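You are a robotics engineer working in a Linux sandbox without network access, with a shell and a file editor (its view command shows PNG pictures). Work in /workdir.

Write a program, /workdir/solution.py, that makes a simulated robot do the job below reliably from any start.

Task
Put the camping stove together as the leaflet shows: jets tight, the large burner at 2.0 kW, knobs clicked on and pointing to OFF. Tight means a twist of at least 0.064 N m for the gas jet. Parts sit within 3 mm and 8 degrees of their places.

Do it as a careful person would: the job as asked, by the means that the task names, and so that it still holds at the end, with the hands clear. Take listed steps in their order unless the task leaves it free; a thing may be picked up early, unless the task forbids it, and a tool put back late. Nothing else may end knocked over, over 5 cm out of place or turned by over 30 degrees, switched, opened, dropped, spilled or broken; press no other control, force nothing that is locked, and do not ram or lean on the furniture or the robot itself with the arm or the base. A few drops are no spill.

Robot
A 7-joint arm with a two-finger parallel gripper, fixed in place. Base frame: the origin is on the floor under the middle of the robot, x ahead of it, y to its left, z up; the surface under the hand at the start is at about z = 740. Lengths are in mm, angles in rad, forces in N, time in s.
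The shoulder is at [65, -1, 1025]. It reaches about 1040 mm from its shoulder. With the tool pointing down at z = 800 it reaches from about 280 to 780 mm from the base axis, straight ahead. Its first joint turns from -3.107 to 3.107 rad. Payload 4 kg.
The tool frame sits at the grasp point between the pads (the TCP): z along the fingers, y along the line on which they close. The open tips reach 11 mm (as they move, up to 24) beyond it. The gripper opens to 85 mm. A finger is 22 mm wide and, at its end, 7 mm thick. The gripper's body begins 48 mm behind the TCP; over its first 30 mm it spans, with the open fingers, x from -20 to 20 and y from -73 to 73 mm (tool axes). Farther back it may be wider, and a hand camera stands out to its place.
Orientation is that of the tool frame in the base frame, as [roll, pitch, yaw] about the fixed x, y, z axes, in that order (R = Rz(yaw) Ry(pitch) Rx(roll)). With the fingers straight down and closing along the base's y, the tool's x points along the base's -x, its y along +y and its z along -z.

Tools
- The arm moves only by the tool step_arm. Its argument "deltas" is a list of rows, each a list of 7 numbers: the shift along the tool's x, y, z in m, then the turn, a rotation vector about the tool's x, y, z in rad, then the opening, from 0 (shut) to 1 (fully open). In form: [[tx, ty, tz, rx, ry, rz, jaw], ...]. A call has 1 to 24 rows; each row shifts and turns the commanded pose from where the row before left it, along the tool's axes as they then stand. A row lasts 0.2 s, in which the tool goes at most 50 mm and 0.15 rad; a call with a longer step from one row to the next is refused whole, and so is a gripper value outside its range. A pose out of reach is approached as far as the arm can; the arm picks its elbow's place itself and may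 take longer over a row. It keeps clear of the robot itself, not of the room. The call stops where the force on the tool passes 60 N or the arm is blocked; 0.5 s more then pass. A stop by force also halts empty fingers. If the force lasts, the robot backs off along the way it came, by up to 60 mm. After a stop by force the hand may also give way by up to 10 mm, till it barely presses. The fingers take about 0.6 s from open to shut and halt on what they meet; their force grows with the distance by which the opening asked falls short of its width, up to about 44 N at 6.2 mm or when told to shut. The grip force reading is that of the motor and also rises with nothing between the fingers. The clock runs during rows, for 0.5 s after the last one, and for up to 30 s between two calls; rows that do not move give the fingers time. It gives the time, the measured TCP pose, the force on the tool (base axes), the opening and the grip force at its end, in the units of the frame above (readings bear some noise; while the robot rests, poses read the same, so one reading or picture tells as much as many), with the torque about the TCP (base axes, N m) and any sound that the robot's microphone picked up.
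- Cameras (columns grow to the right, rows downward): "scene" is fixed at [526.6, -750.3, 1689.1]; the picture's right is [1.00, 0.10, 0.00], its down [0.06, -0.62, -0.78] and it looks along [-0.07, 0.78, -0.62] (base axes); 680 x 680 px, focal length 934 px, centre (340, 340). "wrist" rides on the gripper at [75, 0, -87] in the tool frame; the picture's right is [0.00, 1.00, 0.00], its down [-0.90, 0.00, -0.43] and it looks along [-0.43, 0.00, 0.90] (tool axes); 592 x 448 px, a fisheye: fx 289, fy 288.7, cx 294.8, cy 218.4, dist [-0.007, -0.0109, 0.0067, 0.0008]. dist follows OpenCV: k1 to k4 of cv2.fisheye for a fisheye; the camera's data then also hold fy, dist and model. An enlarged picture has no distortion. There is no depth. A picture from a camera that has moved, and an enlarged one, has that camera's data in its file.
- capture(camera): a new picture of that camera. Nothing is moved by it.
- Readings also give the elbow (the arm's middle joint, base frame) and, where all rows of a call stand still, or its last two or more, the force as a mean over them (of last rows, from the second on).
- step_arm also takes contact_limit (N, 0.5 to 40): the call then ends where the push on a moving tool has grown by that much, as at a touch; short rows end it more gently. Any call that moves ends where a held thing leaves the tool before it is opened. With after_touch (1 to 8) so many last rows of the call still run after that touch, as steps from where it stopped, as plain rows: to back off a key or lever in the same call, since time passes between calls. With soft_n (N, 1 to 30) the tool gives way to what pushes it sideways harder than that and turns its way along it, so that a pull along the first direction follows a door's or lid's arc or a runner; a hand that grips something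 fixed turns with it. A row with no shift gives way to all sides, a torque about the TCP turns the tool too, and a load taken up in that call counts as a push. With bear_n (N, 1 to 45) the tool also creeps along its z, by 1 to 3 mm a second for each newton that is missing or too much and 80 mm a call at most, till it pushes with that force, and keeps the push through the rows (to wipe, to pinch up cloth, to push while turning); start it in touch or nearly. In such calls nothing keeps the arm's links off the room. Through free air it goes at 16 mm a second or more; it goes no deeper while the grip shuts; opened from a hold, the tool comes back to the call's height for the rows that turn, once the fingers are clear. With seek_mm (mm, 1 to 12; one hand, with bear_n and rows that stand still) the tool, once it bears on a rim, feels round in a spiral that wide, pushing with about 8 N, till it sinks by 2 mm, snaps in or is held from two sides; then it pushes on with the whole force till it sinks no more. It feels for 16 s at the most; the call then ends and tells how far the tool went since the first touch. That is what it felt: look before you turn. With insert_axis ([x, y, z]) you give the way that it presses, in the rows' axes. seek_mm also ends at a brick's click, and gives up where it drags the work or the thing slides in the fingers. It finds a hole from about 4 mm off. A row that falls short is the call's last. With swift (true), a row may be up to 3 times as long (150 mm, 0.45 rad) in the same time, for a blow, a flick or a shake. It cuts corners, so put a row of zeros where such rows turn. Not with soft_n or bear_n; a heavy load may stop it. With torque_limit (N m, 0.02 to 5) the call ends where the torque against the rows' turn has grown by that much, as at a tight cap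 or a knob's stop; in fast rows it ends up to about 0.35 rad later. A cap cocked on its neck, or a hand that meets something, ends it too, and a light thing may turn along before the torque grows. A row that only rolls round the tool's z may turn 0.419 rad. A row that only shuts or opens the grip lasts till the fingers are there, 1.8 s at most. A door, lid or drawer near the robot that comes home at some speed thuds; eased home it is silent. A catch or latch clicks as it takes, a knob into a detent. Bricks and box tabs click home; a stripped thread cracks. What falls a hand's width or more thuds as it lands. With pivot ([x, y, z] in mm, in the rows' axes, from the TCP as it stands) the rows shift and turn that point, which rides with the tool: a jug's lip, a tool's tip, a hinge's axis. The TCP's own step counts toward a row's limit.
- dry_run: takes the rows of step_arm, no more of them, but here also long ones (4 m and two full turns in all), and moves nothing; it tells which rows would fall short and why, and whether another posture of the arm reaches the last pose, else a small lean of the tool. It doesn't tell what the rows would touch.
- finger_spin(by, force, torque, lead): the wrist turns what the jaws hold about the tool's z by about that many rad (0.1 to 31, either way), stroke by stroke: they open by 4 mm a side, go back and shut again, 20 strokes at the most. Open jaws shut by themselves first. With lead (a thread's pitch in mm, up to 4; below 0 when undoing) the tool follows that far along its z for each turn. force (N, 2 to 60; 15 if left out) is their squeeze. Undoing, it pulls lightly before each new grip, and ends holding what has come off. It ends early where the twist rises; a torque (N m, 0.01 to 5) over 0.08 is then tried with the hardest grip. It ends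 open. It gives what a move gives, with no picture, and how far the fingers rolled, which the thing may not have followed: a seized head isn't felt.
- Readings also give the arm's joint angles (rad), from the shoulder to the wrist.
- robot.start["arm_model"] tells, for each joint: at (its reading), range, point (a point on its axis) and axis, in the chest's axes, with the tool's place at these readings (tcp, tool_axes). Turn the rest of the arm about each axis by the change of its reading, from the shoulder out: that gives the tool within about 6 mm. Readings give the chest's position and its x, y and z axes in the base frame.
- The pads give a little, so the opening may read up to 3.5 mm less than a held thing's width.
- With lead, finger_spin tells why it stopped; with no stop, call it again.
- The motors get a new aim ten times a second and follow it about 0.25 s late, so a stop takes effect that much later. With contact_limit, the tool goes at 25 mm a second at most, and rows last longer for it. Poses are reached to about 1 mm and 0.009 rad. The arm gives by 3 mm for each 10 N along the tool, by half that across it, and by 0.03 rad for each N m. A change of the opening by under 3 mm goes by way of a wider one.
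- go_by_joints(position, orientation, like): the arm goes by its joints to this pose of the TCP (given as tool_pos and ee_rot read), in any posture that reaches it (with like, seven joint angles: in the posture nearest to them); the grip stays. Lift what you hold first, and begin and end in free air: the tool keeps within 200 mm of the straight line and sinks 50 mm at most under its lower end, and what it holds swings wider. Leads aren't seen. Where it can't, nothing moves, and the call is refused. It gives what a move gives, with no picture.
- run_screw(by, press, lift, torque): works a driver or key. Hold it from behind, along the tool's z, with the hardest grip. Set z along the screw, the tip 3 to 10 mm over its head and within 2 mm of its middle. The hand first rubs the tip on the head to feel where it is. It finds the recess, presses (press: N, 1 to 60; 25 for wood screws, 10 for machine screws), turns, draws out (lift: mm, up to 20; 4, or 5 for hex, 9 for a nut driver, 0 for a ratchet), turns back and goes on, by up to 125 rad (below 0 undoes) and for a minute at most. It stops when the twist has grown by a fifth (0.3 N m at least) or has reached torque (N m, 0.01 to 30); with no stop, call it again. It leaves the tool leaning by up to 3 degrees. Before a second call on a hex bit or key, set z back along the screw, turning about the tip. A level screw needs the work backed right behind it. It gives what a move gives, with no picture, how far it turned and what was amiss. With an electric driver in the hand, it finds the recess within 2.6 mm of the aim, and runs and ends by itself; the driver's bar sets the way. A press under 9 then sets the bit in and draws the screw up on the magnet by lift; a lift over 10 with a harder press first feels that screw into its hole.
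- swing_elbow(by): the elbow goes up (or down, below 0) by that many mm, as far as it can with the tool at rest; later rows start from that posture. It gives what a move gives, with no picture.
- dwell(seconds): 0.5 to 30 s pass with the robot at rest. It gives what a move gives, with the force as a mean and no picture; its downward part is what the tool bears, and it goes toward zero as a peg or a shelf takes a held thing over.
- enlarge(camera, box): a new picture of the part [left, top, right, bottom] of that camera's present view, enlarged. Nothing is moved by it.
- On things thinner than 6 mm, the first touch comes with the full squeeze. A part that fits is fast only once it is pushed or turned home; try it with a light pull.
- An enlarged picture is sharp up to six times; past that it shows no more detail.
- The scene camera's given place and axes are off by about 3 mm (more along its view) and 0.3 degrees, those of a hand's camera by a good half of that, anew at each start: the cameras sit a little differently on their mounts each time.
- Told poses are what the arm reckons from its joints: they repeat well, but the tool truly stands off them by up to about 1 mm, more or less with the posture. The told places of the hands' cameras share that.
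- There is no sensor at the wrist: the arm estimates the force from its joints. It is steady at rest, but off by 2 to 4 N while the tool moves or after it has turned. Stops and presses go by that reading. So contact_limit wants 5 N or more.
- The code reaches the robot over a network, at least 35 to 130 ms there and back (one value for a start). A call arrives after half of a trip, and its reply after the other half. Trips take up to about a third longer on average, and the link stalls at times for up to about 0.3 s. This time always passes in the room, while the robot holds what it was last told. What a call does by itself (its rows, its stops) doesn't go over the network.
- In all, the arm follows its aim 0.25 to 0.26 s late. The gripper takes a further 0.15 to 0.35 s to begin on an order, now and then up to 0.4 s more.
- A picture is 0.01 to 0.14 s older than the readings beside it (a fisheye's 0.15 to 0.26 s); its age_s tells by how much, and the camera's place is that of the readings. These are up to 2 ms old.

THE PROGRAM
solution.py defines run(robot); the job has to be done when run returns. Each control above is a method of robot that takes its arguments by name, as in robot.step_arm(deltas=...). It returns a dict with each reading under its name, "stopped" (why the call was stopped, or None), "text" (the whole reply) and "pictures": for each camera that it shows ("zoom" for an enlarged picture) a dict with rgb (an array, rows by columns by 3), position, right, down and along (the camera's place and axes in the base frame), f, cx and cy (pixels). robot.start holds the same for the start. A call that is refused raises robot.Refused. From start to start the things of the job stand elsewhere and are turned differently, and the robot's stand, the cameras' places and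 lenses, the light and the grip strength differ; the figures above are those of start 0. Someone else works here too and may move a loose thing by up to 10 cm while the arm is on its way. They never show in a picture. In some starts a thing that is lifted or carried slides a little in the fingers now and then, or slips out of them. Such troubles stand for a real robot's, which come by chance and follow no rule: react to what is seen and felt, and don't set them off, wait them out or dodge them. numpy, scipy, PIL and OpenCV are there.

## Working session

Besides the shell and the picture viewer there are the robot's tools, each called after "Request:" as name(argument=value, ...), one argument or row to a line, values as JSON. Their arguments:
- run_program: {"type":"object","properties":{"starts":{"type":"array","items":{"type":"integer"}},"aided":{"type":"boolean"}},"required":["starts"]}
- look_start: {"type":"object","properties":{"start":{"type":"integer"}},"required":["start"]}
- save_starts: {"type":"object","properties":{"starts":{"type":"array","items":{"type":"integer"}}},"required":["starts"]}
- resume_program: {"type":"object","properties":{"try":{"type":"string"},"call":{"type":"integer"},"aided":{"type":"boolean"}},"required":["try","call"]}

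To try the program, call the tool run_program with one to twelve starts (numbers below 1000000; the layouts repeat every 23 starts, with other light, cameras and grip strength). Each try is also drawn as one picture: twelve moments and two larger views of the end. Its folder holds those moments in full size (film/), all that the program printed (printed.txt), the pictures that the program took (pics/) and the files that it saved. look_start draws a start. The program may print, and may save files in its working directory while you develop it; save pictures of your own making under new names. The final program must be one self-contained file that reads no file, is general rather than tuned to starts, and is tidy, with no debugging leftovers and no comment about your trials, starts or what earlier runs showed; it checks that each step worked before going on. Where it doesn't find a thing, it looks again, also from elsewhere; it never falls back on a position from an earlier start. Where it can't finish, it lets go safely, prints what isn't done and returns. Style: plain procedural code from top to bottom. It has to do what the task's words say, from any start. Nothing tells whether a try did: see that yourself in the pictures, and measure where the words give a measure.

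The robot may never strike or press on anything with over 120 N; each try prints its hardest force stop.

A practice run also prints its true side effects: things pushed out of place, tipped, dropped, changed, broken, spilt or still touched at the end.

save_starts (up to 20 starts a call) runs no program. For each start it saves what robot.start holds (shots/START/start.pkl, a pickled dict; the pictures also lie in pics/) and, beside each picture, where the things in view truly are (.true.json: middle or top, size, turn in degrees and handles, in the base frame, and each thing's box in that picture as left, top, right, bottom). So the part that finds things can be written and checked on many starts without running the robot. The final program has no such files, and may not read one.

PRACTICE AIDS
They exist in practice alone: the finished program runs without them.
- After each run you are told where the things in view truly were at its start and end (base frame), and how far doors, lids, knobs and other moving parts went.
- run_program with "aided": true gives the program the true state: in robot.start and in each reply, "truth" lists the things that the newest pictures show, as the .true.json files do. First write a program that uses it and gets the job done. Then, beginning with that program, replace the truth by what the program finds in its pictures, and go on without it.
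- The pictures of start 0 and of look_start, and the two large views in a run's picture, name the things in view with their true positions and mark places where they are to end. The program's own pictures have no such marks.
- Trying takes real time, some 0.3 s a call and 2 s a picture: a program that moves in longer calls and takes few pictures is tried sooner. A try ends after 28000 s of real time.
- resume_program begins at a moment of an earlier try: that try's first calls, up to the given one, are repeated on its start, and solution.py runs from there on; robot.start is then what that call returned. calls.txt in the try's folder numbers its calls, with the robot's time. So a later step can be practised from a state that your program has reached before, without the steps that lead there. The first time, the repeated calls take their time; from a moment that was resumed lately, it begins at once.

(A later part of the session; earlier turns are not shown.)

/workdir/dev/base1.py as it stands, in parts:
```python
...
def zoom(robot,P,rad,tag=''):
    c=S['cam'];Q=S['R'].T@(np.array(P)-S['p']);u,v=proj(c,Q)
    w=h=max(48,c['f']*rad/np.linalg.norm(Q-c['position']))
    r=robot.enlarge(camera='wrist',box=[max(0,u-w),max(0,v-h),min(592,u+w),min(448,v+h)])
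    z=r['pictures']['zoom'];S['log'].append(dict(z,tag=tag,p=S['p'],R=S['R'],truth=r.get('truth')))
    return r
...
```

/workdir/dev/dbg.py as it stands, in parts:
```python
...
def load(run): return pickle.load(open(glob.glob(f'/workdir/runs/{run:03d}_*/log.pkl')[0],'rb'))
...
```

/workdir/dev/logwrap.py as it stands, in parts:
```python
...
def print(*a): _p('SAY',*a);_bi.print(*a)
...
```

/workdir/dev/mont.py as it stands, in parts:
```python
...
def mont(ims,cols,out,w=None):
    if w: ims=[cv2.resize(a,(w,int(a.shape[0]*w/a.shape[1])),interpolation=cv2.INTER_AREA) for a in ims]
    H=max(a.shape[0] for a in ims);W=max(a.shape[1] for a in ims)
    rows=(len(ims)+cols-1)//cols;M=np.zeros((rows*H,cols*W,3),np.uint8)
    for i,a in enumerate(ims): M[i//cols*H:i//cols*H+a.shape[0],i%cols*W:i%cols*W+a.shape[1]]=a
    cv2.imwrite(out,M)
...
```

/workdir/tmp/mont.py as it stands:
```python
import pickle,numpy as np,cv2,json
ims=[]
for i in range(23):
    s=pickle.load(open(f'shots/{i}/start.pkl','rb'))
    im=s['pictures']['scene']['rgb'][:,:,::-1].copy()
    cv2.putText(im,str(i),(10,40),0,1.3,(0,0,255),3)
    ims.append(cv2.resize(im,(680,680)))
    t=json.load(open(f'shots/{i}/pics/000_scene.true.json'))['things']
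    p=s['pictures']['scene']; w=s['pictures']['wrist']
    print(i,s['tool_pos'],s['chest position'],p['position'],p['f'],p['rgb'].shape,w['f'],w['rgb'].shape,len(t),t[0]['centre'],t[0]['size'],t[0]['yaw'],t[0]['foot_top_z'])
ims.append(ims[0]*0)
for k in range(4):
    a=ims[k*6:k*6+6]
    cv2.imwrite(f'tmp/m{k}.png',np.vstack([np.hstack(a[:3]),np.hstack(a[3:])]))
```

Request:
run_program(
  starts=[23,27,30,31,32,34,37,38,39,40,44,5021],
)

```text
start 23: the program ran to its end; ended at 865 s after 380 calls; force stops 0; side effects: none; picture: runs/020_start23/film.png
truly, at the start (base frame, mm): stove body middle [390.0, 450.0, 786.0], turned -44.0 degrees; drip tray middle [74.0, 555.0, 749.0], turned -12.0 degrees; mixing tube middle [-86.0, 620.0, 753.0], turned -157.0 degrees; large burner crown middle [543.0, 12.0, 748.0], turned 48.0 degrees; large burner cap middle [-45.0, 757.0, 748.0], turned -75.0 degrees; pan support middle [210.0, 681.0, 775.0], turned -25.0 degrees; drip tray middle [468.0, 161.0, 749.0], turned -137.0 degrees; mixing tube middle [172.0, 443.0, 753.0], turned -9.0 degrees; small burner crown middle [76.0, 731.0, 748.0], turned 161.0 degrees; small burner cap middle [735.0, 132.0, 748.0], turned -120.0 degrees; pan support middle [690.0, 292.0, 775.0], turned -118.0 degrees; gas jet middle [281.0, 285.0, 747.0], turned -87.0 degrees; control knob middle [197.0, 369.0, 750.0], turned 116.0 degrees; gas jet middle [310.0, 227.0, 747.0], turned -103.0 degrees; control knob middle [350.0, 262.0, 750.0], turned -118.0 degrees
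truly, at the end (base frame, mm): stove body middle [390.0, 450.0, 786.0], turned -44.0 degrees; drip tray middle [337.0, 522.0, 803.0], turned -40.0 degrees; large burner crown middle [337.0, 522.0, 828.0], turned 116.0 degrees; large burner cap middle [338.0, 522.0, 838.0], turned -139.0 degrees; pan support middle [337.0, 522.0, 829.0], turned -44.0 degrees; drip tray middle [463.0, 398.0, 803.0], turned -44.0 degrees; small burner crown middle [462.0, 399.0, 828.0], turned 87.0 degrees; small burner cap middle [462.0, 398.0, 838.0], turned -79.0 degrees; pan support middle [463.0, 398.0, 829.0], turned -135.0 degrees; control knob middle [267.0, 451.0, 806.0], turned -45.0 degrees; control knob middle [393.0, 327.0, 806.0], turned -45.0 degrees
Trying again: the knob slipped.
The stove is assembled.

start 27: the program ran to its end; ended at 781 s after 340 calls; force stops 0; side effects: none; picture: runs/020_start27/film.png
truly, at the start (base frame, mm): stove body middle [379.0, 520.0, 786.0], turned -45.0 degrees; drip tray middle [103.0, 626.0, 749.0], turned 5.0 degrees; mixing tube middle [9.0, 553.0, 753.0], turned 136.0 degrees; large burner crown middle [627.0, 72.0, 748.0], turned -76.0 degrees; large burner cap middle [-87.0, 707.0, 748.0], turned -25.0 degrees; pan support middle [204.0, 792.0, 775.0], turned -159.0 degrees; drip tray middle [501.0, 201.0, 749.0], turned -134.0 degrees; mixing tube middle [469.0, 113.0, 753.0], turned -113.0 degrees; small burner crown middle [25.0, 712.0, 748.0], turned -133.0 degrees; small burner cap middle [660.0, 184.0, 748.0], turned -51.0 degrees; pan support middle [613.0, 360.0, 775.0], turned 44.0 degrees; gas jet middle [215.0, 418.0, 747.0], turned 6.0 degrees; control knob middle [155.0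, 444.0, 750.0], turned -71.0 degrees; gas jet middle [444.0, 266.0, 747.0], turned 169.0 degrees; control knob middle [264.0, 336.0, 750.0], turned -106.0 degrees
truly, at the end (base frame, mm): stove body middle [379.0, 520.0, 786.0], turned -45.0 degrees; drip tray middle [327.0, 593.0, 803.0], turned -45.0 degrees; large burner crown middle [327.0, 593.0, 828.0], turned -21.0 degrees; large burner cap middle [327.0, 593.0, 838.0], turned -40.0 degrees; pan support middle [327.0, 593.0, 829.0], turned -135.0 degrees; drip tray middle [452.0, 468.0, 803.0], turned -45.0 degrees; mixing tube middle [452.0, 468.0, 813.0], turned -58.0 degrees; small burner crown middle [452.0, 468.0, 828.0], turned -173.0 degrees; small burner cap middle [452.0, 468.0, 838.0], turned -56.0 degrees; pan support middle [451.0, 468.0, 829.0], turned 135.0 degrees; control knob middle [257.0, 523.0, 806.0], turned -45.0 degrees; control knob middle [381.0, 398.0, 806.0], turned -45.0 degrees
The stove is assembled.

start 30: the program ran to its end; ended at 764 s after 341 calls; force stops 0; side effects: none; picture: runs/020_start30/film.png
truly, at the start (base frame, mm): stove body middle [391.0, 458.0, 786.0], turned -45.0 degrees; drip tray middle [76.0, 579.0, 749.0], turned 18.0 degrees; mixing tube middle [318.0, 288.0, 753.0], turned -16.0 degrees; large burner crown middle [674.0, 98.0, 748.0], turned 153.0 degrees; large burner cap middle [50.0, 784.0, 748.0], turned -154.0 degrees; pan support middle [210.0, 681.0, 775.0], turned -25.0 degrees; drip tray middle [567.0, 177.0, 749.0], turned -106.0 degrees; mixing tube middle [205.0, 344.0, 753.0], turned -162.0 degrees; small burner crown middle [-89.0, 646.0, 748.0], turned -174.0 degrees; small burner cap middle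 [553.0, 17.0, 748.0], turned -69.0 degrees; pan support middle [712.0, 293.0, 775.0], turned -114.0 degrees; gas jet middle [235.0, 398.0, 747.0], turned -146.0 degrees; control knob middle [183.0, 432.0, 750.0], turned -30.0 degrees; gas jet middle [315.0, 226.0, 747.0], turned 31.0 degrees; control knob middle [435.0, 123.0, 750.0], turned -153.0 degrees
truly, at the end (base frame, mm): stove body middle [391.0, 458.0, 786.0], turned -45.0 degrees; drip tray middle [338.0, 531.0, 803.0], turned -45.0 degrees; mixing tube middle [464.0, 406.0, 813.0], turned -11.0 degrees; large burner crown middle [339.0, 531.0, 828.0], turned -151.0 degrees; large burner cap middle [339.0, 531.0, 838.0], turned 161.0 degrees; pan support middle [338.0, 530.0, 829.0], turned -45.0 degrees; drip tray middle [464.0, 407.0, 803.0], turned -45.0 degrees; small burner crown middle [463.0, 406.0, 828.0], turned 134.0 degrees; small burner cap middle [464.0, 406.0, 838.0], turned -3.0 degrees; pan support middle [463.0, 407.0, 829.0], turned -134.0 degrees; control knob middle [269.0, 459.0, 806.0], turned -45.0 degrees; control knob middle [394.0, 336.0, 806.0], turned -44.0 degrees
The stove is assembled.

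start 31: the program ran to its end; ended at 754 s after 340 calls; force stops 0; side effects: none; picture: runs/020_start31/film.png
truly, at the start (base frame, mm): stove body middle [344.0, 471.0, 786.0], turned -44.0 degrees; drip tray middle [93.0, 648.0, 749.0], turned 37.0 degrees; mixing tube middle [59.0, 489.0, 753.0], turned -104.0 degrees; large burner crown middle [591.0, 175.0, 748.0], turned 105.0 degrees; large burner cap middle [-48.0, 771.0, 748.0], turned 75.0 degrees; pan support middle [179.0, 789.0, 775.0], turned -35.0 degrees; drip tray middle [464.0, 204.0, 749.0], turned -133.0 degrees; mixing tube middle [208.0, 361.0, 753.0], turned 92.0 degrees; small burner crown middle [-26.0, 677.0, 748.0], turned 49.0 degrees; small burner cap middle [489.0, 48.0, 748.0], turned 125.0 degrees; pan support middle [620.0, 360.0, 775.0], turned 133.0 degrees; gas jet middle [246.0, 318.0, 747.0], turned 147.0 degrees; control knob middle [110.0, 439.0, 750.0], turned 73.0 degrees; gas jet middle [225.0, 285.0, 747.0], turned 146.0 degrees; control knob middle [314.0, 266.0, 750.0], turned 24.0 degrees
truly, at the end (base frame, mm): stove body middle [344.0, 471.0, 786.0], turned -44.0 degrees; drip tray middle [291.0, 543.0, 803.0], turned -47.0 degrees; large burner crown middle [291.0, 543.0, 828.0], turned 155.0 degrees; large burner cap middle [290.0, 544.0, 838.0], turned 40.0 degrees; pan support middle [291.0, 543.0, 829.0], turned -44.0 degrees; drip tray middle [417.0, 421.0, 803.0], turned -44.0 degrees; small burner crown middle [416.0, 420.0, 828.0], turned 5.0 degrees; small burner cap middle [417.0, 420.0, 838.0], turned -169.0 degrees; pan support middle [417.0, 420.0, 829.0], turned -134.0 degrees; control knob middle [221.0,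 472.0, 806.0], turned -44.0 degrees; control knob middle [348.0, 349.0, 806.0], turned -44.0 degrees
Trying again: the tube is no longer where it was seen.
The stove is assembled.

start 32: the program ran to its end; ended at 927 s after 382 calls; force stops 0; side effects: none; picture: runs/020_start32/film.png
truly, at the start (base frame, mm): stove body middle [407.0, 484.0, 786.0], turned -46.0 degrees; drip tray middle [157.0, 639.0, 749.0], turned 49.0 degrees; mixing tube middle [268.0, 383.0, 753.0], turned -76.0 degrees; large burner crown middle [648.0, 96.0, 748.0], turned -112.0 degrees; large burner cap middle [337.0, 755.0, 748.0], turned 172.0 degrees; pan support middle [191.0, 848.0, 775.0], turned 10.0 degrees; drip tray middle [498.0, 176.0, 749.0], turned -135.0 degrees; mixing tube middle [519.0, 61.0, 753.0], turned -44.0 degrees; small burner crown middle [127.0, 496.0, 748.0], turned 111.0 degrees; small burner cap middle [709.0, 173.0, 748.0], turned -14.0 degrees; pan support middle [646.0, 297.0, 775.0], turned 42.0 degrees; gas jet middle [201.0, 484.0, 747.0], turned -83.0 degrees; control knob middle [44.0, 579.0, 750.0], turned 12.0 degrees; gas jet middle [248.0, 337.0, 747.0], turned -177.0 degrees; control knob middle [409.0, 240.0, 750.0], turned -42.0 degrees
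truly, at the end (base frame, mm): stove body middle [406.0, 484.0, 786.0], turned -46.0 degrees; drip tray middle [356.0, 558.0, 803.0], turned -43.0 degrees; large burner crown middle [356.0, 558.0, 828.0], turned -56.0 degrees; large burner cap middle [355.0, 557.0, 838.0], turned 156.0 degrees; pan support middle [356.0, 557.0, 829.0], turned 44.0 degrees; drip tray middle [478.0, 431.0, 803.0], turned -46.0 degrees; small burner crown middle [478.0, 431.0, 828.0], turned 74.0 degrees; small burner cap middle [477.0, 431.0, 838.0], turned 89.0 degrees; pan support middle [477.0, 430.0, 829.0], turned 134.0 degrees; control knob middle [406.0, 362.0, 806.0], turned -46.0 degrees; control knob middle [284.0, 488.0, 806.0], turned -46.0 degrees
Trying again: the support slipped.
Trying again: the support slipped.
The stove is assembled.

start 34: the program ran to its end; ended at 816 s after 360 calls; force stops 0; side effects: none; picture: runs/020_start34/film.png
truly, at the start (base frame, mm): stove body middle [485.0, 556.0, 786.0], turned -45.0 degrees; drip tray middle [220.0, 665.0, 749.0], turned 22.0 degrees; mixing tube middle [368.0, 421.0, 753.0], turned -56.0 degrees; large burner crown middle [721.0, 200.0, 748.0], turned 88.0 degrees; large burner cap middle [70.0, 707.0, 748.0], turned 59.0 degrees; pan support middle [338.0, 810.0, 775.0], turned -116.0 degrees; drip tray middle [598.0, 256.0, 749.0], turned -130.0 degrees; mixing tube middle [653.0, 408.0, 753.0], turned 159.0 degrees; small burner crown middle [117.0, 839.0, 748.0], turned 78.0 degrees; small burner cap middle [641.0, 114.0, 748.0], turned -70.0 degrees; pan support middle [817.0, 415.0, 775.0], turned -110.0 degrees; gas jet middle [319.0, 436.0, 747.0], turned 139.0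 degrees; control knob middle [250.0, 503.0, 750.0], turned 162.0 degrees; gas jet middle [296.0, 462.0, 747.0], turned -92.0 degrees; control knob middle [451.0, 301.0, 750.0], turned 54.0 degrees
truly, at the end (base frame, mm): stove body middle [485.0, 556.0, 786.0], turned -45.0 degrees; drip tray middle [433.0, 628.0, 803.0], turned -45.0 degrees; large burner crown middle [433.0, 628.0, 828.0], turned 123.0 degrees; large burner cap middle [433.0, 628.0, 838.0], turned 24.0 degrees; pan support middle [432.0, 628.0, 829.0], turned -135.0 degrees; drip tray middle [557.0, 504.0, 803.0], turned -45.0 degrees; mixing tube middle [558.0, 504.0, 813.0], turned -136.0 degrees; small burner crown middle [558.0, 504.0, 828.0], turned -18.0 degrees; small burner cap middle [558.0, 505.0, 838.0], turned -44.0 degrees; pan support middle [557.0, 504.0, 829.0], turned -45.0 degrees; control knob middle [363.0, 558.0, 806.0], turned -45.0 degrees; control knob middle [487.0, 433.0, 806.0], turned -46.0 degrees
Trying again: the fingers missed the small crown.
The stove is assembled.

start 37: the program ran to its end; ended at 764 s after 341 calls; force stops 0; side effects: none; picture: runs/020_start37/film.png
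truly, at the start (base frame, mm): stove body middle [445.0, 443.0, 786.0], turned -46.0 degrees; drip tray middle [145.0, 605.0, 749.0], turned 42.0 degrees; mixing tube middle [265.0, 371.0, 753.0], turned 16.0 degrees; large burner crown middle [739.0, 198.0, 748.0], turned 70.0 degrees; large burner cap middle [153.0, 759.0, 748.0], turned -145.0 degrees; pan support middle [290.0, 708.0, 775.0], turned -138.0 degrees; drip tray middle [612.0, 237.0, 749.0], turned -125.0 degrees; mixing tube middle [390.0, 266.0, 753.0], turned -34.0 degrees; small burner crown middle [110.0, 846.0, 748.0], turned 139.0 degrees; small burner cap middle [668.0, 112.0, 748.0], turned 89.0 degrees; pan support middle [811.0, 355.0, 775.0], turned -10.0 degrees; gas jet middle [276.0, 323.0, 747.0], turned 158.0 degrees; control knob middle [214.0, 526.0, 750.0], turned 35.0 degrees; gas jet middle [335.0, 348.0, 747.0], turned 106.0 degrees; control knob middle [556.0, 139.0, 750.0], turned -104.0 degrees
truly, at the end (base frame, mm): stove body middle [445.0, 443.0, 786.0], turned -46.0 degrees; drip tray middle [395.0, 516.0, 803.0], turned -46.0 degrees; large burner crown middle [394.0, 516.0, 828.0], turned 104.0 degrees; large burner cap middle [394.0, 517.0, 838.0], turned -112.0 degrees; pan support middle [395.0, 516.0, 829.0], turned -136.0 degrees; drip tray middle [517.0, 390.0, 803.0], turned -45.0 degrees; small burner crown middle [517.0, 390.0, 828.0], turned 93.0 degrees; small burner cap middle [517.0, 390.0, 838.0], turned 143.0 degrees; pan support middle [517.0, 389.0, 829.0], turned -47.0 degrees; control knob middle [445.0, 320.0, 806.0], turned -46.0 degrees; control knob middle [323.0, 447.0, 806.0], turned -46.0 degrees
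The stove is assembled.

start 38: the program ran to its end; ended at 885 s after 383 calls; force stops 0; side effects: none; picture: runs/020_start38/film.png
truly, at the start (base frame, mm): stove body middle [431.0, 496.0, 786.0], turned -44.0 degrees; drip tray middle [138.0, 590.0, 749.0], turned 5.0 degrees; mixing tube middle [320.0, 378.0, 753.0], turned -140.0 degrees; large burner crown middle [634.0, 117.0, 748.0], turned -27.0 degrees; large burner cap middle [37.0, 700.0, 748.0], turned 134.0 degrees; pan support middle [250.0, 718.0, 775.0], turned -30.0 degrees; drip tray middle [537.0, 205.0, 749.0], turned -156.0 degrees; mixing tube middle [360.0, 328.0, 753.0], turned -123.0 degrees; small burner crown middle [188.0, 843.0, 748.0], turned 52.0 degrees; small burner cap middle [583.0, 324.0, 748.0], turned 69.0 degrees; pan support middle [749.0, 274.0, 775.0], turned -39.0 degrees; gas jet middle [257.0, 416.0, 747.0], turned 23.0 degrees; control knob middle [257.0, 352.0, 750.0], turned 47.0 degrees; gas jet middle [402.0, 208.0, 747.0], turned -22.0 degrees; control knob middle [384.0, 277.0, 750.0], turned 53.0 degrees
truly, at the end (base frame, mm): stove body middle [430.0, 496.0, 786.0], turned -44.0 degrees; drip tray middle [377.0, 568.0, 803.0], turned -44.0 degrees; large burner crown middle [376.0, 567.0, 828.0], turned 19.0 degrees; large burner cap middle [376.0, 568.0, 838.0], turned 59.0 degrees; pan support middle [377.0, 568.0, 829.0], turned -44.0 degrees; drip tray middle [503.0, 445.0, 803.0], turned -44.0 degrees; mixing tube middle [504.0, 445.0, 813.0], turned -158.0 degrees; small burner crown middle [504.0, 446.0, 828.0], turned 12.0 degrees; small burner cap middle [503.0, 446.0, 838.0], turned 166.0 degrees; pan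 support middle [503.0, 445.0, 829.0], turned 46.0 degrees; control knob middle [308.0, 496.0, 806.0], turned -45.0 degrees; control knob middle [434.0, 374.0, 806.0], turned -44.0 degrees
Trying again: the support slipped.
The stove is assembled.

start 39: the program ran to its end; ended at 809 s after 353 calls; force stops 0; side effects: none; picture: runs/020_start39/film.png
truly, at the start (base frame, mm): stove body middle [425.0, 490.0, 786.0], turned -46.0 degrees; drip tray middle [164.0, 635.0, 749.0], turned -29.0 degrees; mixing tube middle [108.0, 538.0, 753.0], turned -57.0 degrees; large burner crown middle [609.0, 53.0, 748.0], turned -75.0 degrees; large burner cap middle [6.0, 761.0, 748.0], turned -18.0 degrees; pan support middle [278.0, 763.0, 775.0], turned -70.0 degrees; drip tray middle [560.0, 230.0, 749.0], turned -130.0 degrees; mixing tube middle [216.0, 442.0, 753.0], turned 48.0 degrees; small burner crown middle [-82.0, 690.0, 748.0], turned -139.0 degrees; small burner cap middle [738.0, 143.0, 748.0], turned 148.0 degrees; pan support middle [727.0, 294.0, 775.0], turned 46.0 degrees; gas jet middle [156.0, 423.0, 747.0], turned 80.0 degrees; control knob middle [303.0, 364.0, 750.0], turned 163.0 degrees; gas jet middle [402.0, 289.0, 747.0], turned -157.0 degrees; control knob middle [411.0, 188.0, 750.0], turned 125.0 degrees
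truly, at the end (base frame, mm): stove body middle [425.0, 490.0, 786.0], turned -46.0 degrees; drip tray middle [374.0, 563.0, 803.0], turned -46.0 degrees; mixing tube middle [374.0, 563.0, 813.0], turned -83.0 degrees; large burner crown middle [374.0, 563.0, 828.0], turned -22.0 degrees; large burner cap middle [374.0, 564.0, 838.0], turned -24.0 degrees; pan support middle [374.0, 563.0, 829.0], turned -45.0 degrees; drip tray middle [497.0, 437.0, 803.0], turned -45.0 degrees; mixing tube middle [497.0, 437.0, 813.0], turned 22.0 degrees; small burner crown middle [497.0, 437.0, 828.0], turned 175.0 degrees; small burner cap middle [496.0, 436.0, 838.0], turned 152.0 degrees; pan support middle [497.0, 437.0, 829.0], turned 134.0 degrees; control knob middle [303.0, 494.0, 806.0], turned -45.0 degrees; control knob middle [425.0, 368.0, 806.0], turned -46.0 degrees
The stove is assembled.

start 40: the program ran to its end; ended at 873 s after 387 calls; force stops 0; side effects: none; picture: runs/020_start40/film.png
truly, at the start (base frame, mm): stove body middle [485.0, 485.0, 786.0], turned -45.0 degrees; drip tray middle [166.0, 607.0, 749.0], turned 2.0 degrees; mixing tube middle [290.0, 438.0, 753.0], turned -135.0 degrees; large burner crown middle [753.0, 189.0, 748.0], turned -64.0 degrees; large burner cap middle [128.0, 765.0, 748.0], turned 178.0 degrees; pan support middle [347.0, 770.0, 775.0], turned -32.0 degrees; drip tray middle [624.0, 218.0, 749.0], turned -124.0 degrees; mixing tube middle [624.0, 53.0, 753.0], turned 34.0 degrees; small burner crown middle [63.0, 714.0, 748.0], turned 5.0 degrees; small burner cap middle [543.0, 106.0, 748.0], turned -115.0 degrees; pan support middle [835.0, 316.0, 775.0], turned -77.0 degrees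; gas jet middle [307.0, 381.0, 747.0], turned -60.0 degrees; control knob middle [218.0, 485.0, 750.0], turned 21.0 degrees; gas jet middle [435.0, 286.0, 747.0], turned 19.0 degrees; control knob middle [461.0, 198.0, 750.0], turned 5.0 degrees
truly, at the end (base frame, mm): stove body middle [485.0, 485.0, 786.0], turned -45.0 degrees; drip tray middle [433.0, 558.0, 803.0], turned -45.0 degrees; large burner crown middle [433.0, 558.0, 828.0], turned -29.0 degrees; large burner cap middle [433.0, 558.0, 838.0], turned 143.0 degrees; pan support middle [433.0, 557.0, 829.0], turned -45.0 degrees; drip tray middle [557.0, 433.0, 803.0], turned -45.0 degrees; small burner crown middle [557.0, 432.0, 828.0], turned -65.0 degrees; small burner cap middle [557.0, 432.0, 838.0], turned -90.0 degrees; pan support middle [557.0, 432.0, 829.0], turned -135.0 degrees; control knob middle [363.0, 487.0, 806.0], turned -45.0 degrees; control knob middle [487.0, 363.0, 806.0], turned -45.0 degrees
Trying again: the fingers missed the small crown.
The stove is assembled.

start 44: the program ran to its end; ended at 853 s after 373 calls; force stops 0; side effects: none; picture: runs/020_start44/film.png
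truly, at the start (base frame, mm): stove body middle [457.0, 548.0, 786.0], turned -47.0 degrees; drip tray middle [179.0, 677.0, 749.0], turned -47.0 degrees; mixing tube middle [212.0, 488.0, 753.0], turned 108.0 degrees; large burner crown middle [625.0, 116.0, 748.0], turned 131.0 degrees; large burner cap middle [105.0, 804.0, 748.0], turned -42.0 degrees; pan support middle [302.0, 803.0, 775.0], turned 65.0 degrees; drip tray middle [590.0, 260.0, 749.0], turned 178.0 degrees; mixing tube middle [383.0, 400.0, 753.0], turned 31.0 degrees; small burner crown middle [37.0, 621.0, 748.0], turned 157.0 degrees; small burner cap middle [686.0, 178.0, 748.0], turned -70.0 degrees; pan support middle [747.0, 366.0, 775.0], turned 98.0 degrees; gas jet middle [250.0, 460.0, 747.0], turned 17.0 degrees; control knob middle [318.0, 429.0, 750.0], turned -98.0 degrees; gas jet middle [454.0, 268.0, 747.0], turned -74.0 degrees; control knob middle [409.0, 320.0, 750.0], turned 117.0 degrees
truly, at the end (base frame, mm): stove body middle [457.0, 547.0, 786.0], turned -47.0 degrees; drip tray middle [407.0, 622.0, 803.0], turned -47.0 degrees; mixing tube middle [407.0, 622.0, 813.0], turned 101.0 degrees; large burner crown middle [407.0, 622.0, 828.0], turned -177.0 degrees; large burner cap middle [407.0, 622.0, 838.0], turned -58.0 degrees; pan support middle [407.0, 621.0, 829.0], turned 43.0 degrees; drip tray middle [528.0, 493.0, 803.0], turned -47.0 degrees; mixing tube middle [528.0, 493.0, 813.0], turned 24.0 degrees; small burner crown middle [528.0, 494.0, 828.0], turned 109.0 degrees; small burner cap middle [527.0, 494.0, 838.0], turned -7.0 degrees; pan support middle [528.0, 492.0, 829.0], turned 133.0 degrees; control knob middle [335.0, 554.0, 806.0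], turned -47.0 degrees; control knob middle [455.0, 425.0, 806.0], turned -47.0 degrees
Trying again: the tray slipped.
Trying again: the knob is no longer where it was seen.
The stove is assembled.

start 5021: the program ran to its end; ended at 843 s after 371 calls; force stops 0; side effects: none; picture: runs/020_start5021/film.png
truly, at the start (base frame, mm): stove body middle [391.0, 458.0, 786.0], turned -45.0 degrees; drip tray middle [76.0, 579.0, 749.0], turned 18.0 degrees; mixing tube middle [318.0, 288.0, 753.0], turned -16.0 degrees; large burner crown middle [674.0, 98.0, 748.0], turned 153.0 degrees; large burner cap middle [50.0, 784.0, 748.0], turned -154.0 degrees; pan support middle [210.0, 681.0, 775.0], turned -25.0 degrees; drip tray middle [567.0, 177.0, 749.0], turned -106.0 degrees; mixing tube middle [205.0, 344.0, 753.0], turned -162.0 degrees; small burner crown middle [-89.0, 646.0, 748.0], turned -174.0 degrees; small burner cap middle [553.0, 17.0, 748.0], turned -69.0 degrees; pan support middle [712.0, 293.0, 775.0], turned -114.0 degrees; gas jet middle [235.0, 398.0, 747.0], turned -146.0 degrees; control knob middle [183.0, 432.0, 750.0], turned -30.0 degrees; gas jet middle [315.0, 226.0, 747.0], turned 31.0 degrees; control knob middle [435.0, 123.0, 750.0], turned -153.0 degrees
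truly, at the end (base frame, mm): stove body middle [391.0, 458.0, 786.0], turned -45.0 degrees; drip tray middle [338.0, 530.0, 803.0], turned -45.0 degrees; large burner crown middle [338.0, 531.0, 828.0], turned -151.0 degrees; large burner cap middle [338.0, 531.0, 838.0], turned -167.0 degrees; pan support middle [464.0, 407.0, 829.0], turned -134.0 degrees; drip tray middle [463.0, 407.0, 803.0], turned -44.0 degrees; small burner crown middle [463.0, 407.0, 828.0], turned 142.0 degrees; small burner cap middle [463.0, 407.0, 838.0], turned 7.0 degrees; pan support middle [337.0, 530.0, 829.0], turned -45.0 degrees; control knob middle [269.0, 459.0, 806.0], turned -44.0 degrees; control knob middle [394.0, 336.0, 806.0], turned -44.0 degrees
Trying again: the large cap slipped.
The stove is assembled.
```

```bash
cd /workdir; ls runs/020_start34 runs/020_start34/pics | head -30; head -c 1500 runs/020_start34/calls.txt; echo; cat runs/020_start34/printed.txt; for d in runs/020_*; do echo $d $(grep -c finger_spin $d/calls.txt); done
```

```text
runs/020_start34:
calls.txt
film
film.png
pics
printed.txt
solution.py

runs/020_start34/pics:
000_scene.json
000_scene.png
000_wrist.json
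000_wrist.png
004_scene.json
004_scene.png
008_zoom.json
008_zoom.png
011_zoom.json
011_zoom.png
013_zoom.json
013_zoom.png
016_zoom.json
016_zoom.png
018_zoom.json
018_zoom.png
022_wrist.json
022_wrist.png
025_wrist.json
025_wrist.png
029_wrist.json
1 1.3 s step_arm
2 9.2 s go_by_joints
3 9.3 s capture
4 15.0 s step_arm
5 16.1 s step_arm
6 16.2 s enlarge
7 20.1 s step_arm
8 20.2 s enlarge
9 24.1 s step_arm
10 24.2 s enlarge
11 28.4 s step_arm
12 28.4 s enlarge
13 32.2 s step_arm
14 32.2 s enlarge
15 38.4 s step_arm
16 40.8 s step_arm
17 40.9 s capture
18 44.3 s step_arm
19 44.4 s capture
20 50.4 s step_arm
21 52.3 s step_arm
22 52.4 s capture
23 56.0 s step_arm
24 57.2 s step_arm
25 58.4 s step_arm
26 58.4 s capture
27 64.4 s step_arm
28 64.4 s capture
29 64.8 s enlarge
30 69.0 s step_arm
31 69.1 s enlarge
32 70.6 s step_arm
33 72.2 s step_arm
34 73.3 s step_arm
35 73.4 s enlarge
36 75.2 s step_arm
37 80.4 s step_arm
38 80.5 s enlarge
39 80.8 s enlarge
40 82.8 s step_arm
41 85.3 s step_arm
42 86.9 s step_arm
43 88.5 s step_arm
44 89.7 s step_arm
45 90.5 s step_arm
46 91.8 s step_arm
47 93.6 s step_arm
48 155.4 s finger_spin
49 190.1 s finger_spin
50 191.6 s step_arm
51 192.8 s step_arm
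52 194.0 s step_arm
53 195.1 s step_arm
54 195.2 s enlarge
55 199.1 s step_arm
56 199.2 s capture
57 199.6 s enlarge
58 203.5 s step_arm
59 203.6 s enlarge
60 205.1 s step_arm
61 206.7 s step_arm
62 208.0 s step_arm
63 208.1 s enlarge
64 209.7 s step_arm
65 215.2 s step_arm
66 215.9 s step_arm
67 216.0 s enlarge
68 216.3 s enlarge
69 218.2 s step_arm
70 220.8 s step_arm
71 222.4 s step_arm
72 224.0 s step_arm
73 225.1 s step_arm
74 225.9 s step_arm
75 227.1 s step_arm
76 228.9 s step_arm
77 290.3 s finger_spin
78 325.5 s finger_spin
79 327
Trying again: the fingers missed the small crown.
The stove is assembled.
runs/020_start23 4
runs/020_start27 4
runs/020_start30 4
runs/020_start31 4
runs/020_start32 4
runs/020_start34 4
runs/020_start37 4
runs/020_start38 4
runs/020_start39 4
runs/020_start40 4
runs/020_start44 4
runs/020_start5021 4
```

View /workdir/runs/020_start34/film.png

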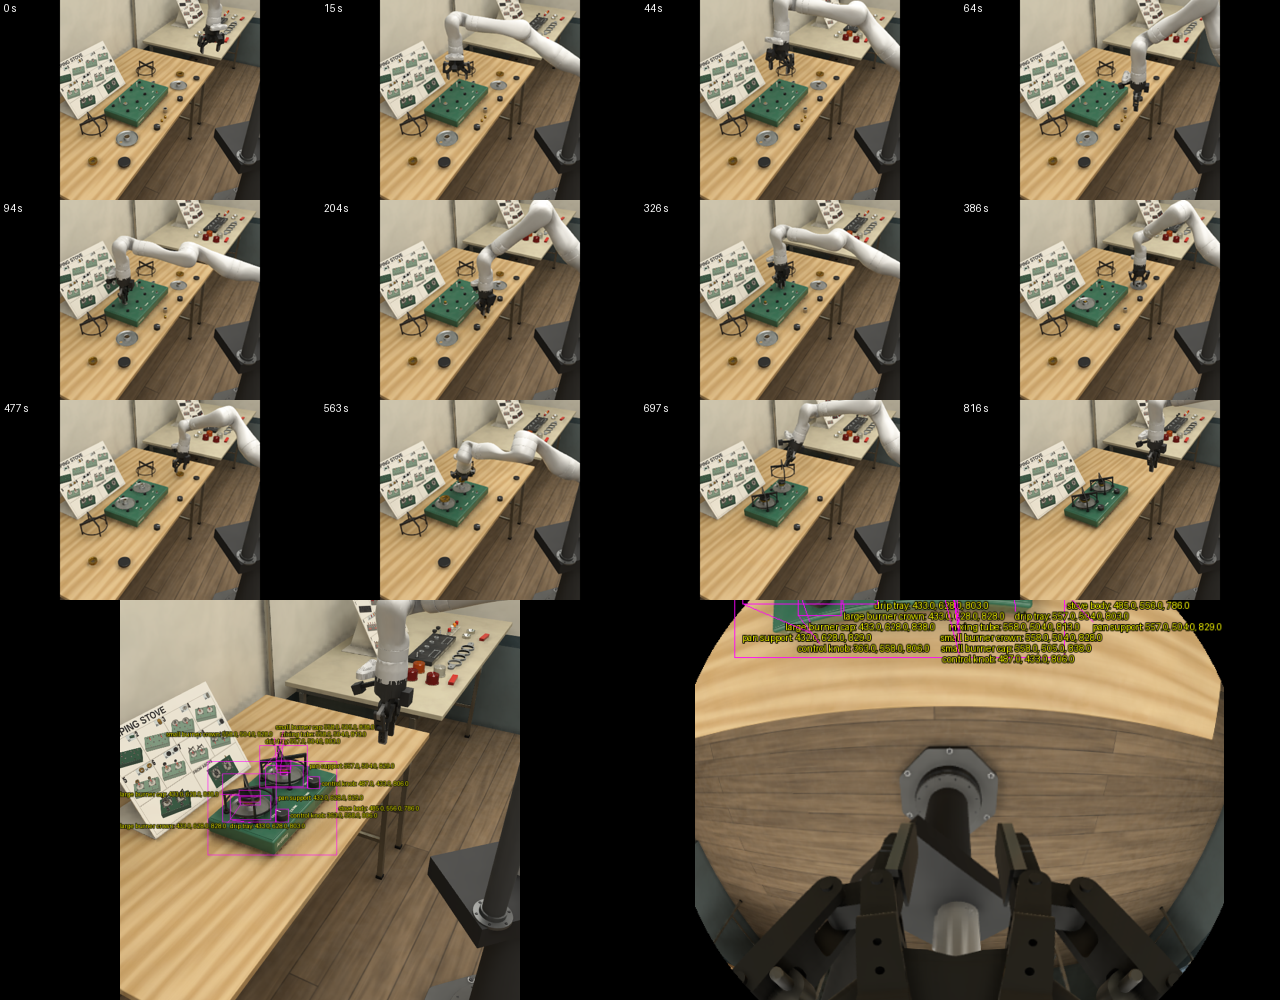

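```bash
cd /workdir && cat dev/mont.py; cat runs/020_start34/pics/008_zoom.json; echo; python3 - <<'E'
import glob,json,numpy as np,cv2
for s,pos in ((34,(117,839)),(40,(63,714))):
    fs=sorted(glob.glob(f'runs/020_start{s}/pics/*.png'))
    for i,f in enumerate(fs):
        j=json.load(open(f[:-3]+'json'))
        p,a=np.array(j['position']),np.array(j['along'])
        hit=p+a*(750-p[2])/a[2]
        if np.linalg.norm(hit[:2]-pos)<130 and 'scene' not in f: print(s,i,f,hit.round(),p.round())
E
```

```text
import sys,cv2,numpy as np
def mont(ims,cols,out,w=None):
    if w: ims=[cv2.resize(a,(w,int(a.shape[0]*w/a.shape[1])),interpolation=cv2.INTER_AREA) for a in ims]
    H=max(a.shape[0] for a in ims);W=max(a.shape[1] for a in ims)
    rows=(len(ims)+cols-1)//cols;M=np.zeros((rows*H,cols*W,3),np.uint8)
    for i,a in enumerate(ims): M[i//cols*H:i//cols*H+a.shape[0],i%cols*W:i%cols*W+a.shape[1]]=a
    cv2.imwrite(out,M)
if __name__=='__main__':
    ims=[]
    for f in sys.argv[3:]:
        a=cv2.imread(f);cv2.putText(a,f.split('/')[-1][:-4],(5,20),0,.7,(0,0,255),2);ims.append(a)
    mont(ims,int(sys.argv[1]),'/workdir/tmp/a.png',int(sys.argv[2]))
{"position": [402.3, 568.8, 1010.9], "right": [0.3202, 0.9474, 0.0004], "down": [0.8542, -0.2889, 0.4323], "along": [0.4096, -0.1381, -0.9018], "f": 467.2, "cx": 268.5, "cy": 365.2, "age_s": 0.19}
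34 61 runs/020_start34/pics/214_wrist.png [113. 806. 750.] [115. 836. 957.]
34 62 runs/020_start34/pics/215_zoom.png [113. 806. 750.] [115. 836. 957.]
34 63 runs/020_start34/pics/217_zoom.png [116. 863. 750.] [115. 867. 906.]
34 65 runs/020_start34/pics/226_wrist.png [114. 807. 750.] [115. 836. 957.]
34 66 runs/020_start34/pics/227_zoom.png [114. 807. 750.] [115. 836. 956.]
34 67 runs/020_start34/pics/229_wrist.png [ 91. 938. 750.] [ 90. 895. 956.]
34 68 runs/020_start34/pics/230_zoom.png [ 91. 938. 750.] [ 90. 895. 955.]
34 69 runs/020_start34/pics/232_zoom.png [ 92. 950. 750.] [ 92. 915. 911.]
34 70 runs/020_start34/pics/236_zoom.png [ 92. 945. 750.] [ 92. 916. 885.]
34 76 runs/020_start34/pics/255_zoom.png [ 70. 724. 750.] [ 69. 770. 886.]
34 77 runs/020_start34/pics/259_zoom.png [ 69. 732. 750.] [ 68. 770. 862.]
40 61 runs/020_start40/pics/210_wrist.png [ 62. 615. 750.] [ 62. 712. 954.]
40 62 runs/020_start40/pics/211_zoom.png [ 62. 615. 750.] [ 62. 712. 954.]
40 63 runs/020_start40/pics/213_zoom.png [ 63. 725. 750.] [ 63. 788. 881.]
40 65 runs/020_start40/pics/221_wrist.png [ 62. 615. 750.] [ 64. 713. 953.]
40 66 runs/020_start40/pics/222_zoom.png [ 62. 615. 750.] [ 63. 713. 953.]
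40 67 runs/020_start40/pics/224_wrist.png [ 86. 661. 750.] [  21.  727. 1122.]
40 72 runs/020_start40/pics/237_wrist.png [ 71. 720. 750.] [ 72. 794. 952.]
40 73 runs/020_start40/pics/238_zoom.png [ 71. 720. 750.] [ 72. 794. 952.]
40 74 runs/020_start40/pics/241_zoom.png [ 62. 811. 750.] [ 51. 831. 902.]
40 75 runs/020_start40/pics/245_zoom.png [ 60. 815. 750.] [ 51. 830. 874.]
40 79 runs/020_start40/pics/259_wrist.png [118. 666. 750.] [127. 763. 952.]
40 80 runs/020_start40/pics/260_zoom.png [118. 666. 750.] [128. 763. 952.]
40 81 runs/020_start40/pics/263_zoom.png [130. 782. 750.] [137. 820. 891.]
40 82 runs/020_start40/pics/267_zoom.png [132. 789. 750.] [137. 820. 866.]
40 86 runs/020_start40/pics/281_wrist.png [ 86. 660. 750.] [  19.  727. 1121.]
```

```bash
cd /workdir && A=runs/020_start34/pics; B=runs/020_start40/pics; python3 dev/mont.py 4 400 $A/214_wrist.png $A/217_zoom.png $A/226_wrist.png $A/232_zoom.png $B/210_wrist.png $B/213_zoom.png $B/221_wrist.png $B/241_zoom.png
```

```text
(no output)
```

View /workdir/tmp/a.png

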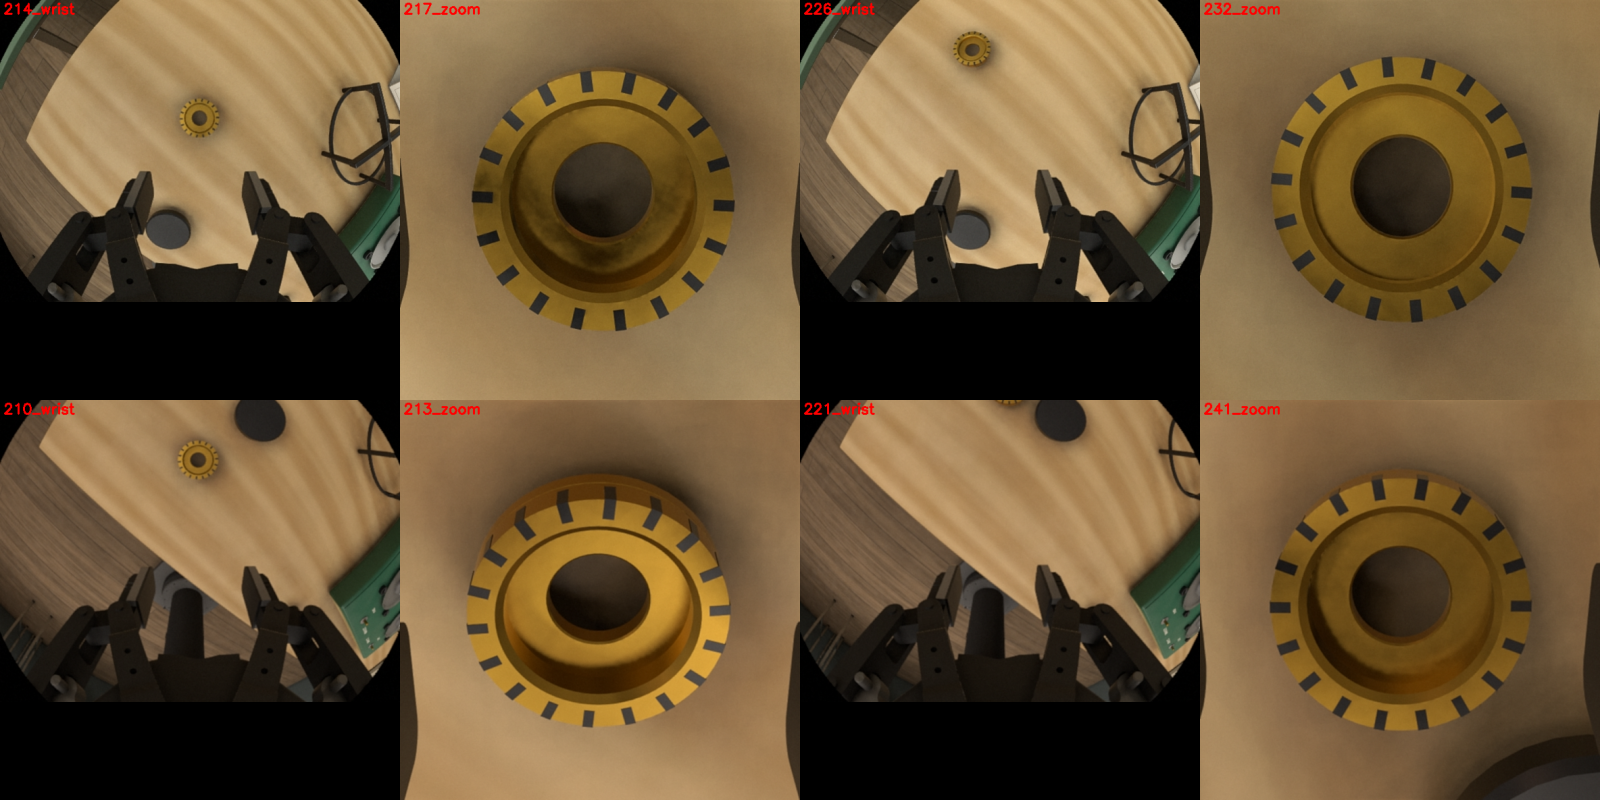

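```bash
cd /workdir && python3 - <<'E'
import glob,json,numpy as np,cv2,sys
sys.path.insert(0,'dev')
from mont import mont
ims=[]
for s in (23,27,30,31,32,34,37,38,39,40,44,5021):
    fs=sorted(glob.glob(f'runs/020_start{s}/pics/*zoom.png'))
    a=cv2.imread(fs[-7]); a=(255*(a/255)**.75).astype(np.uint8)
    cv2.putText(a,str(s),(5,35),0,1.2,(0,0,255),3); ims.append(a)
mont(ims,4,'tmp/a.png',500)
E
```

```text
(no output)
```

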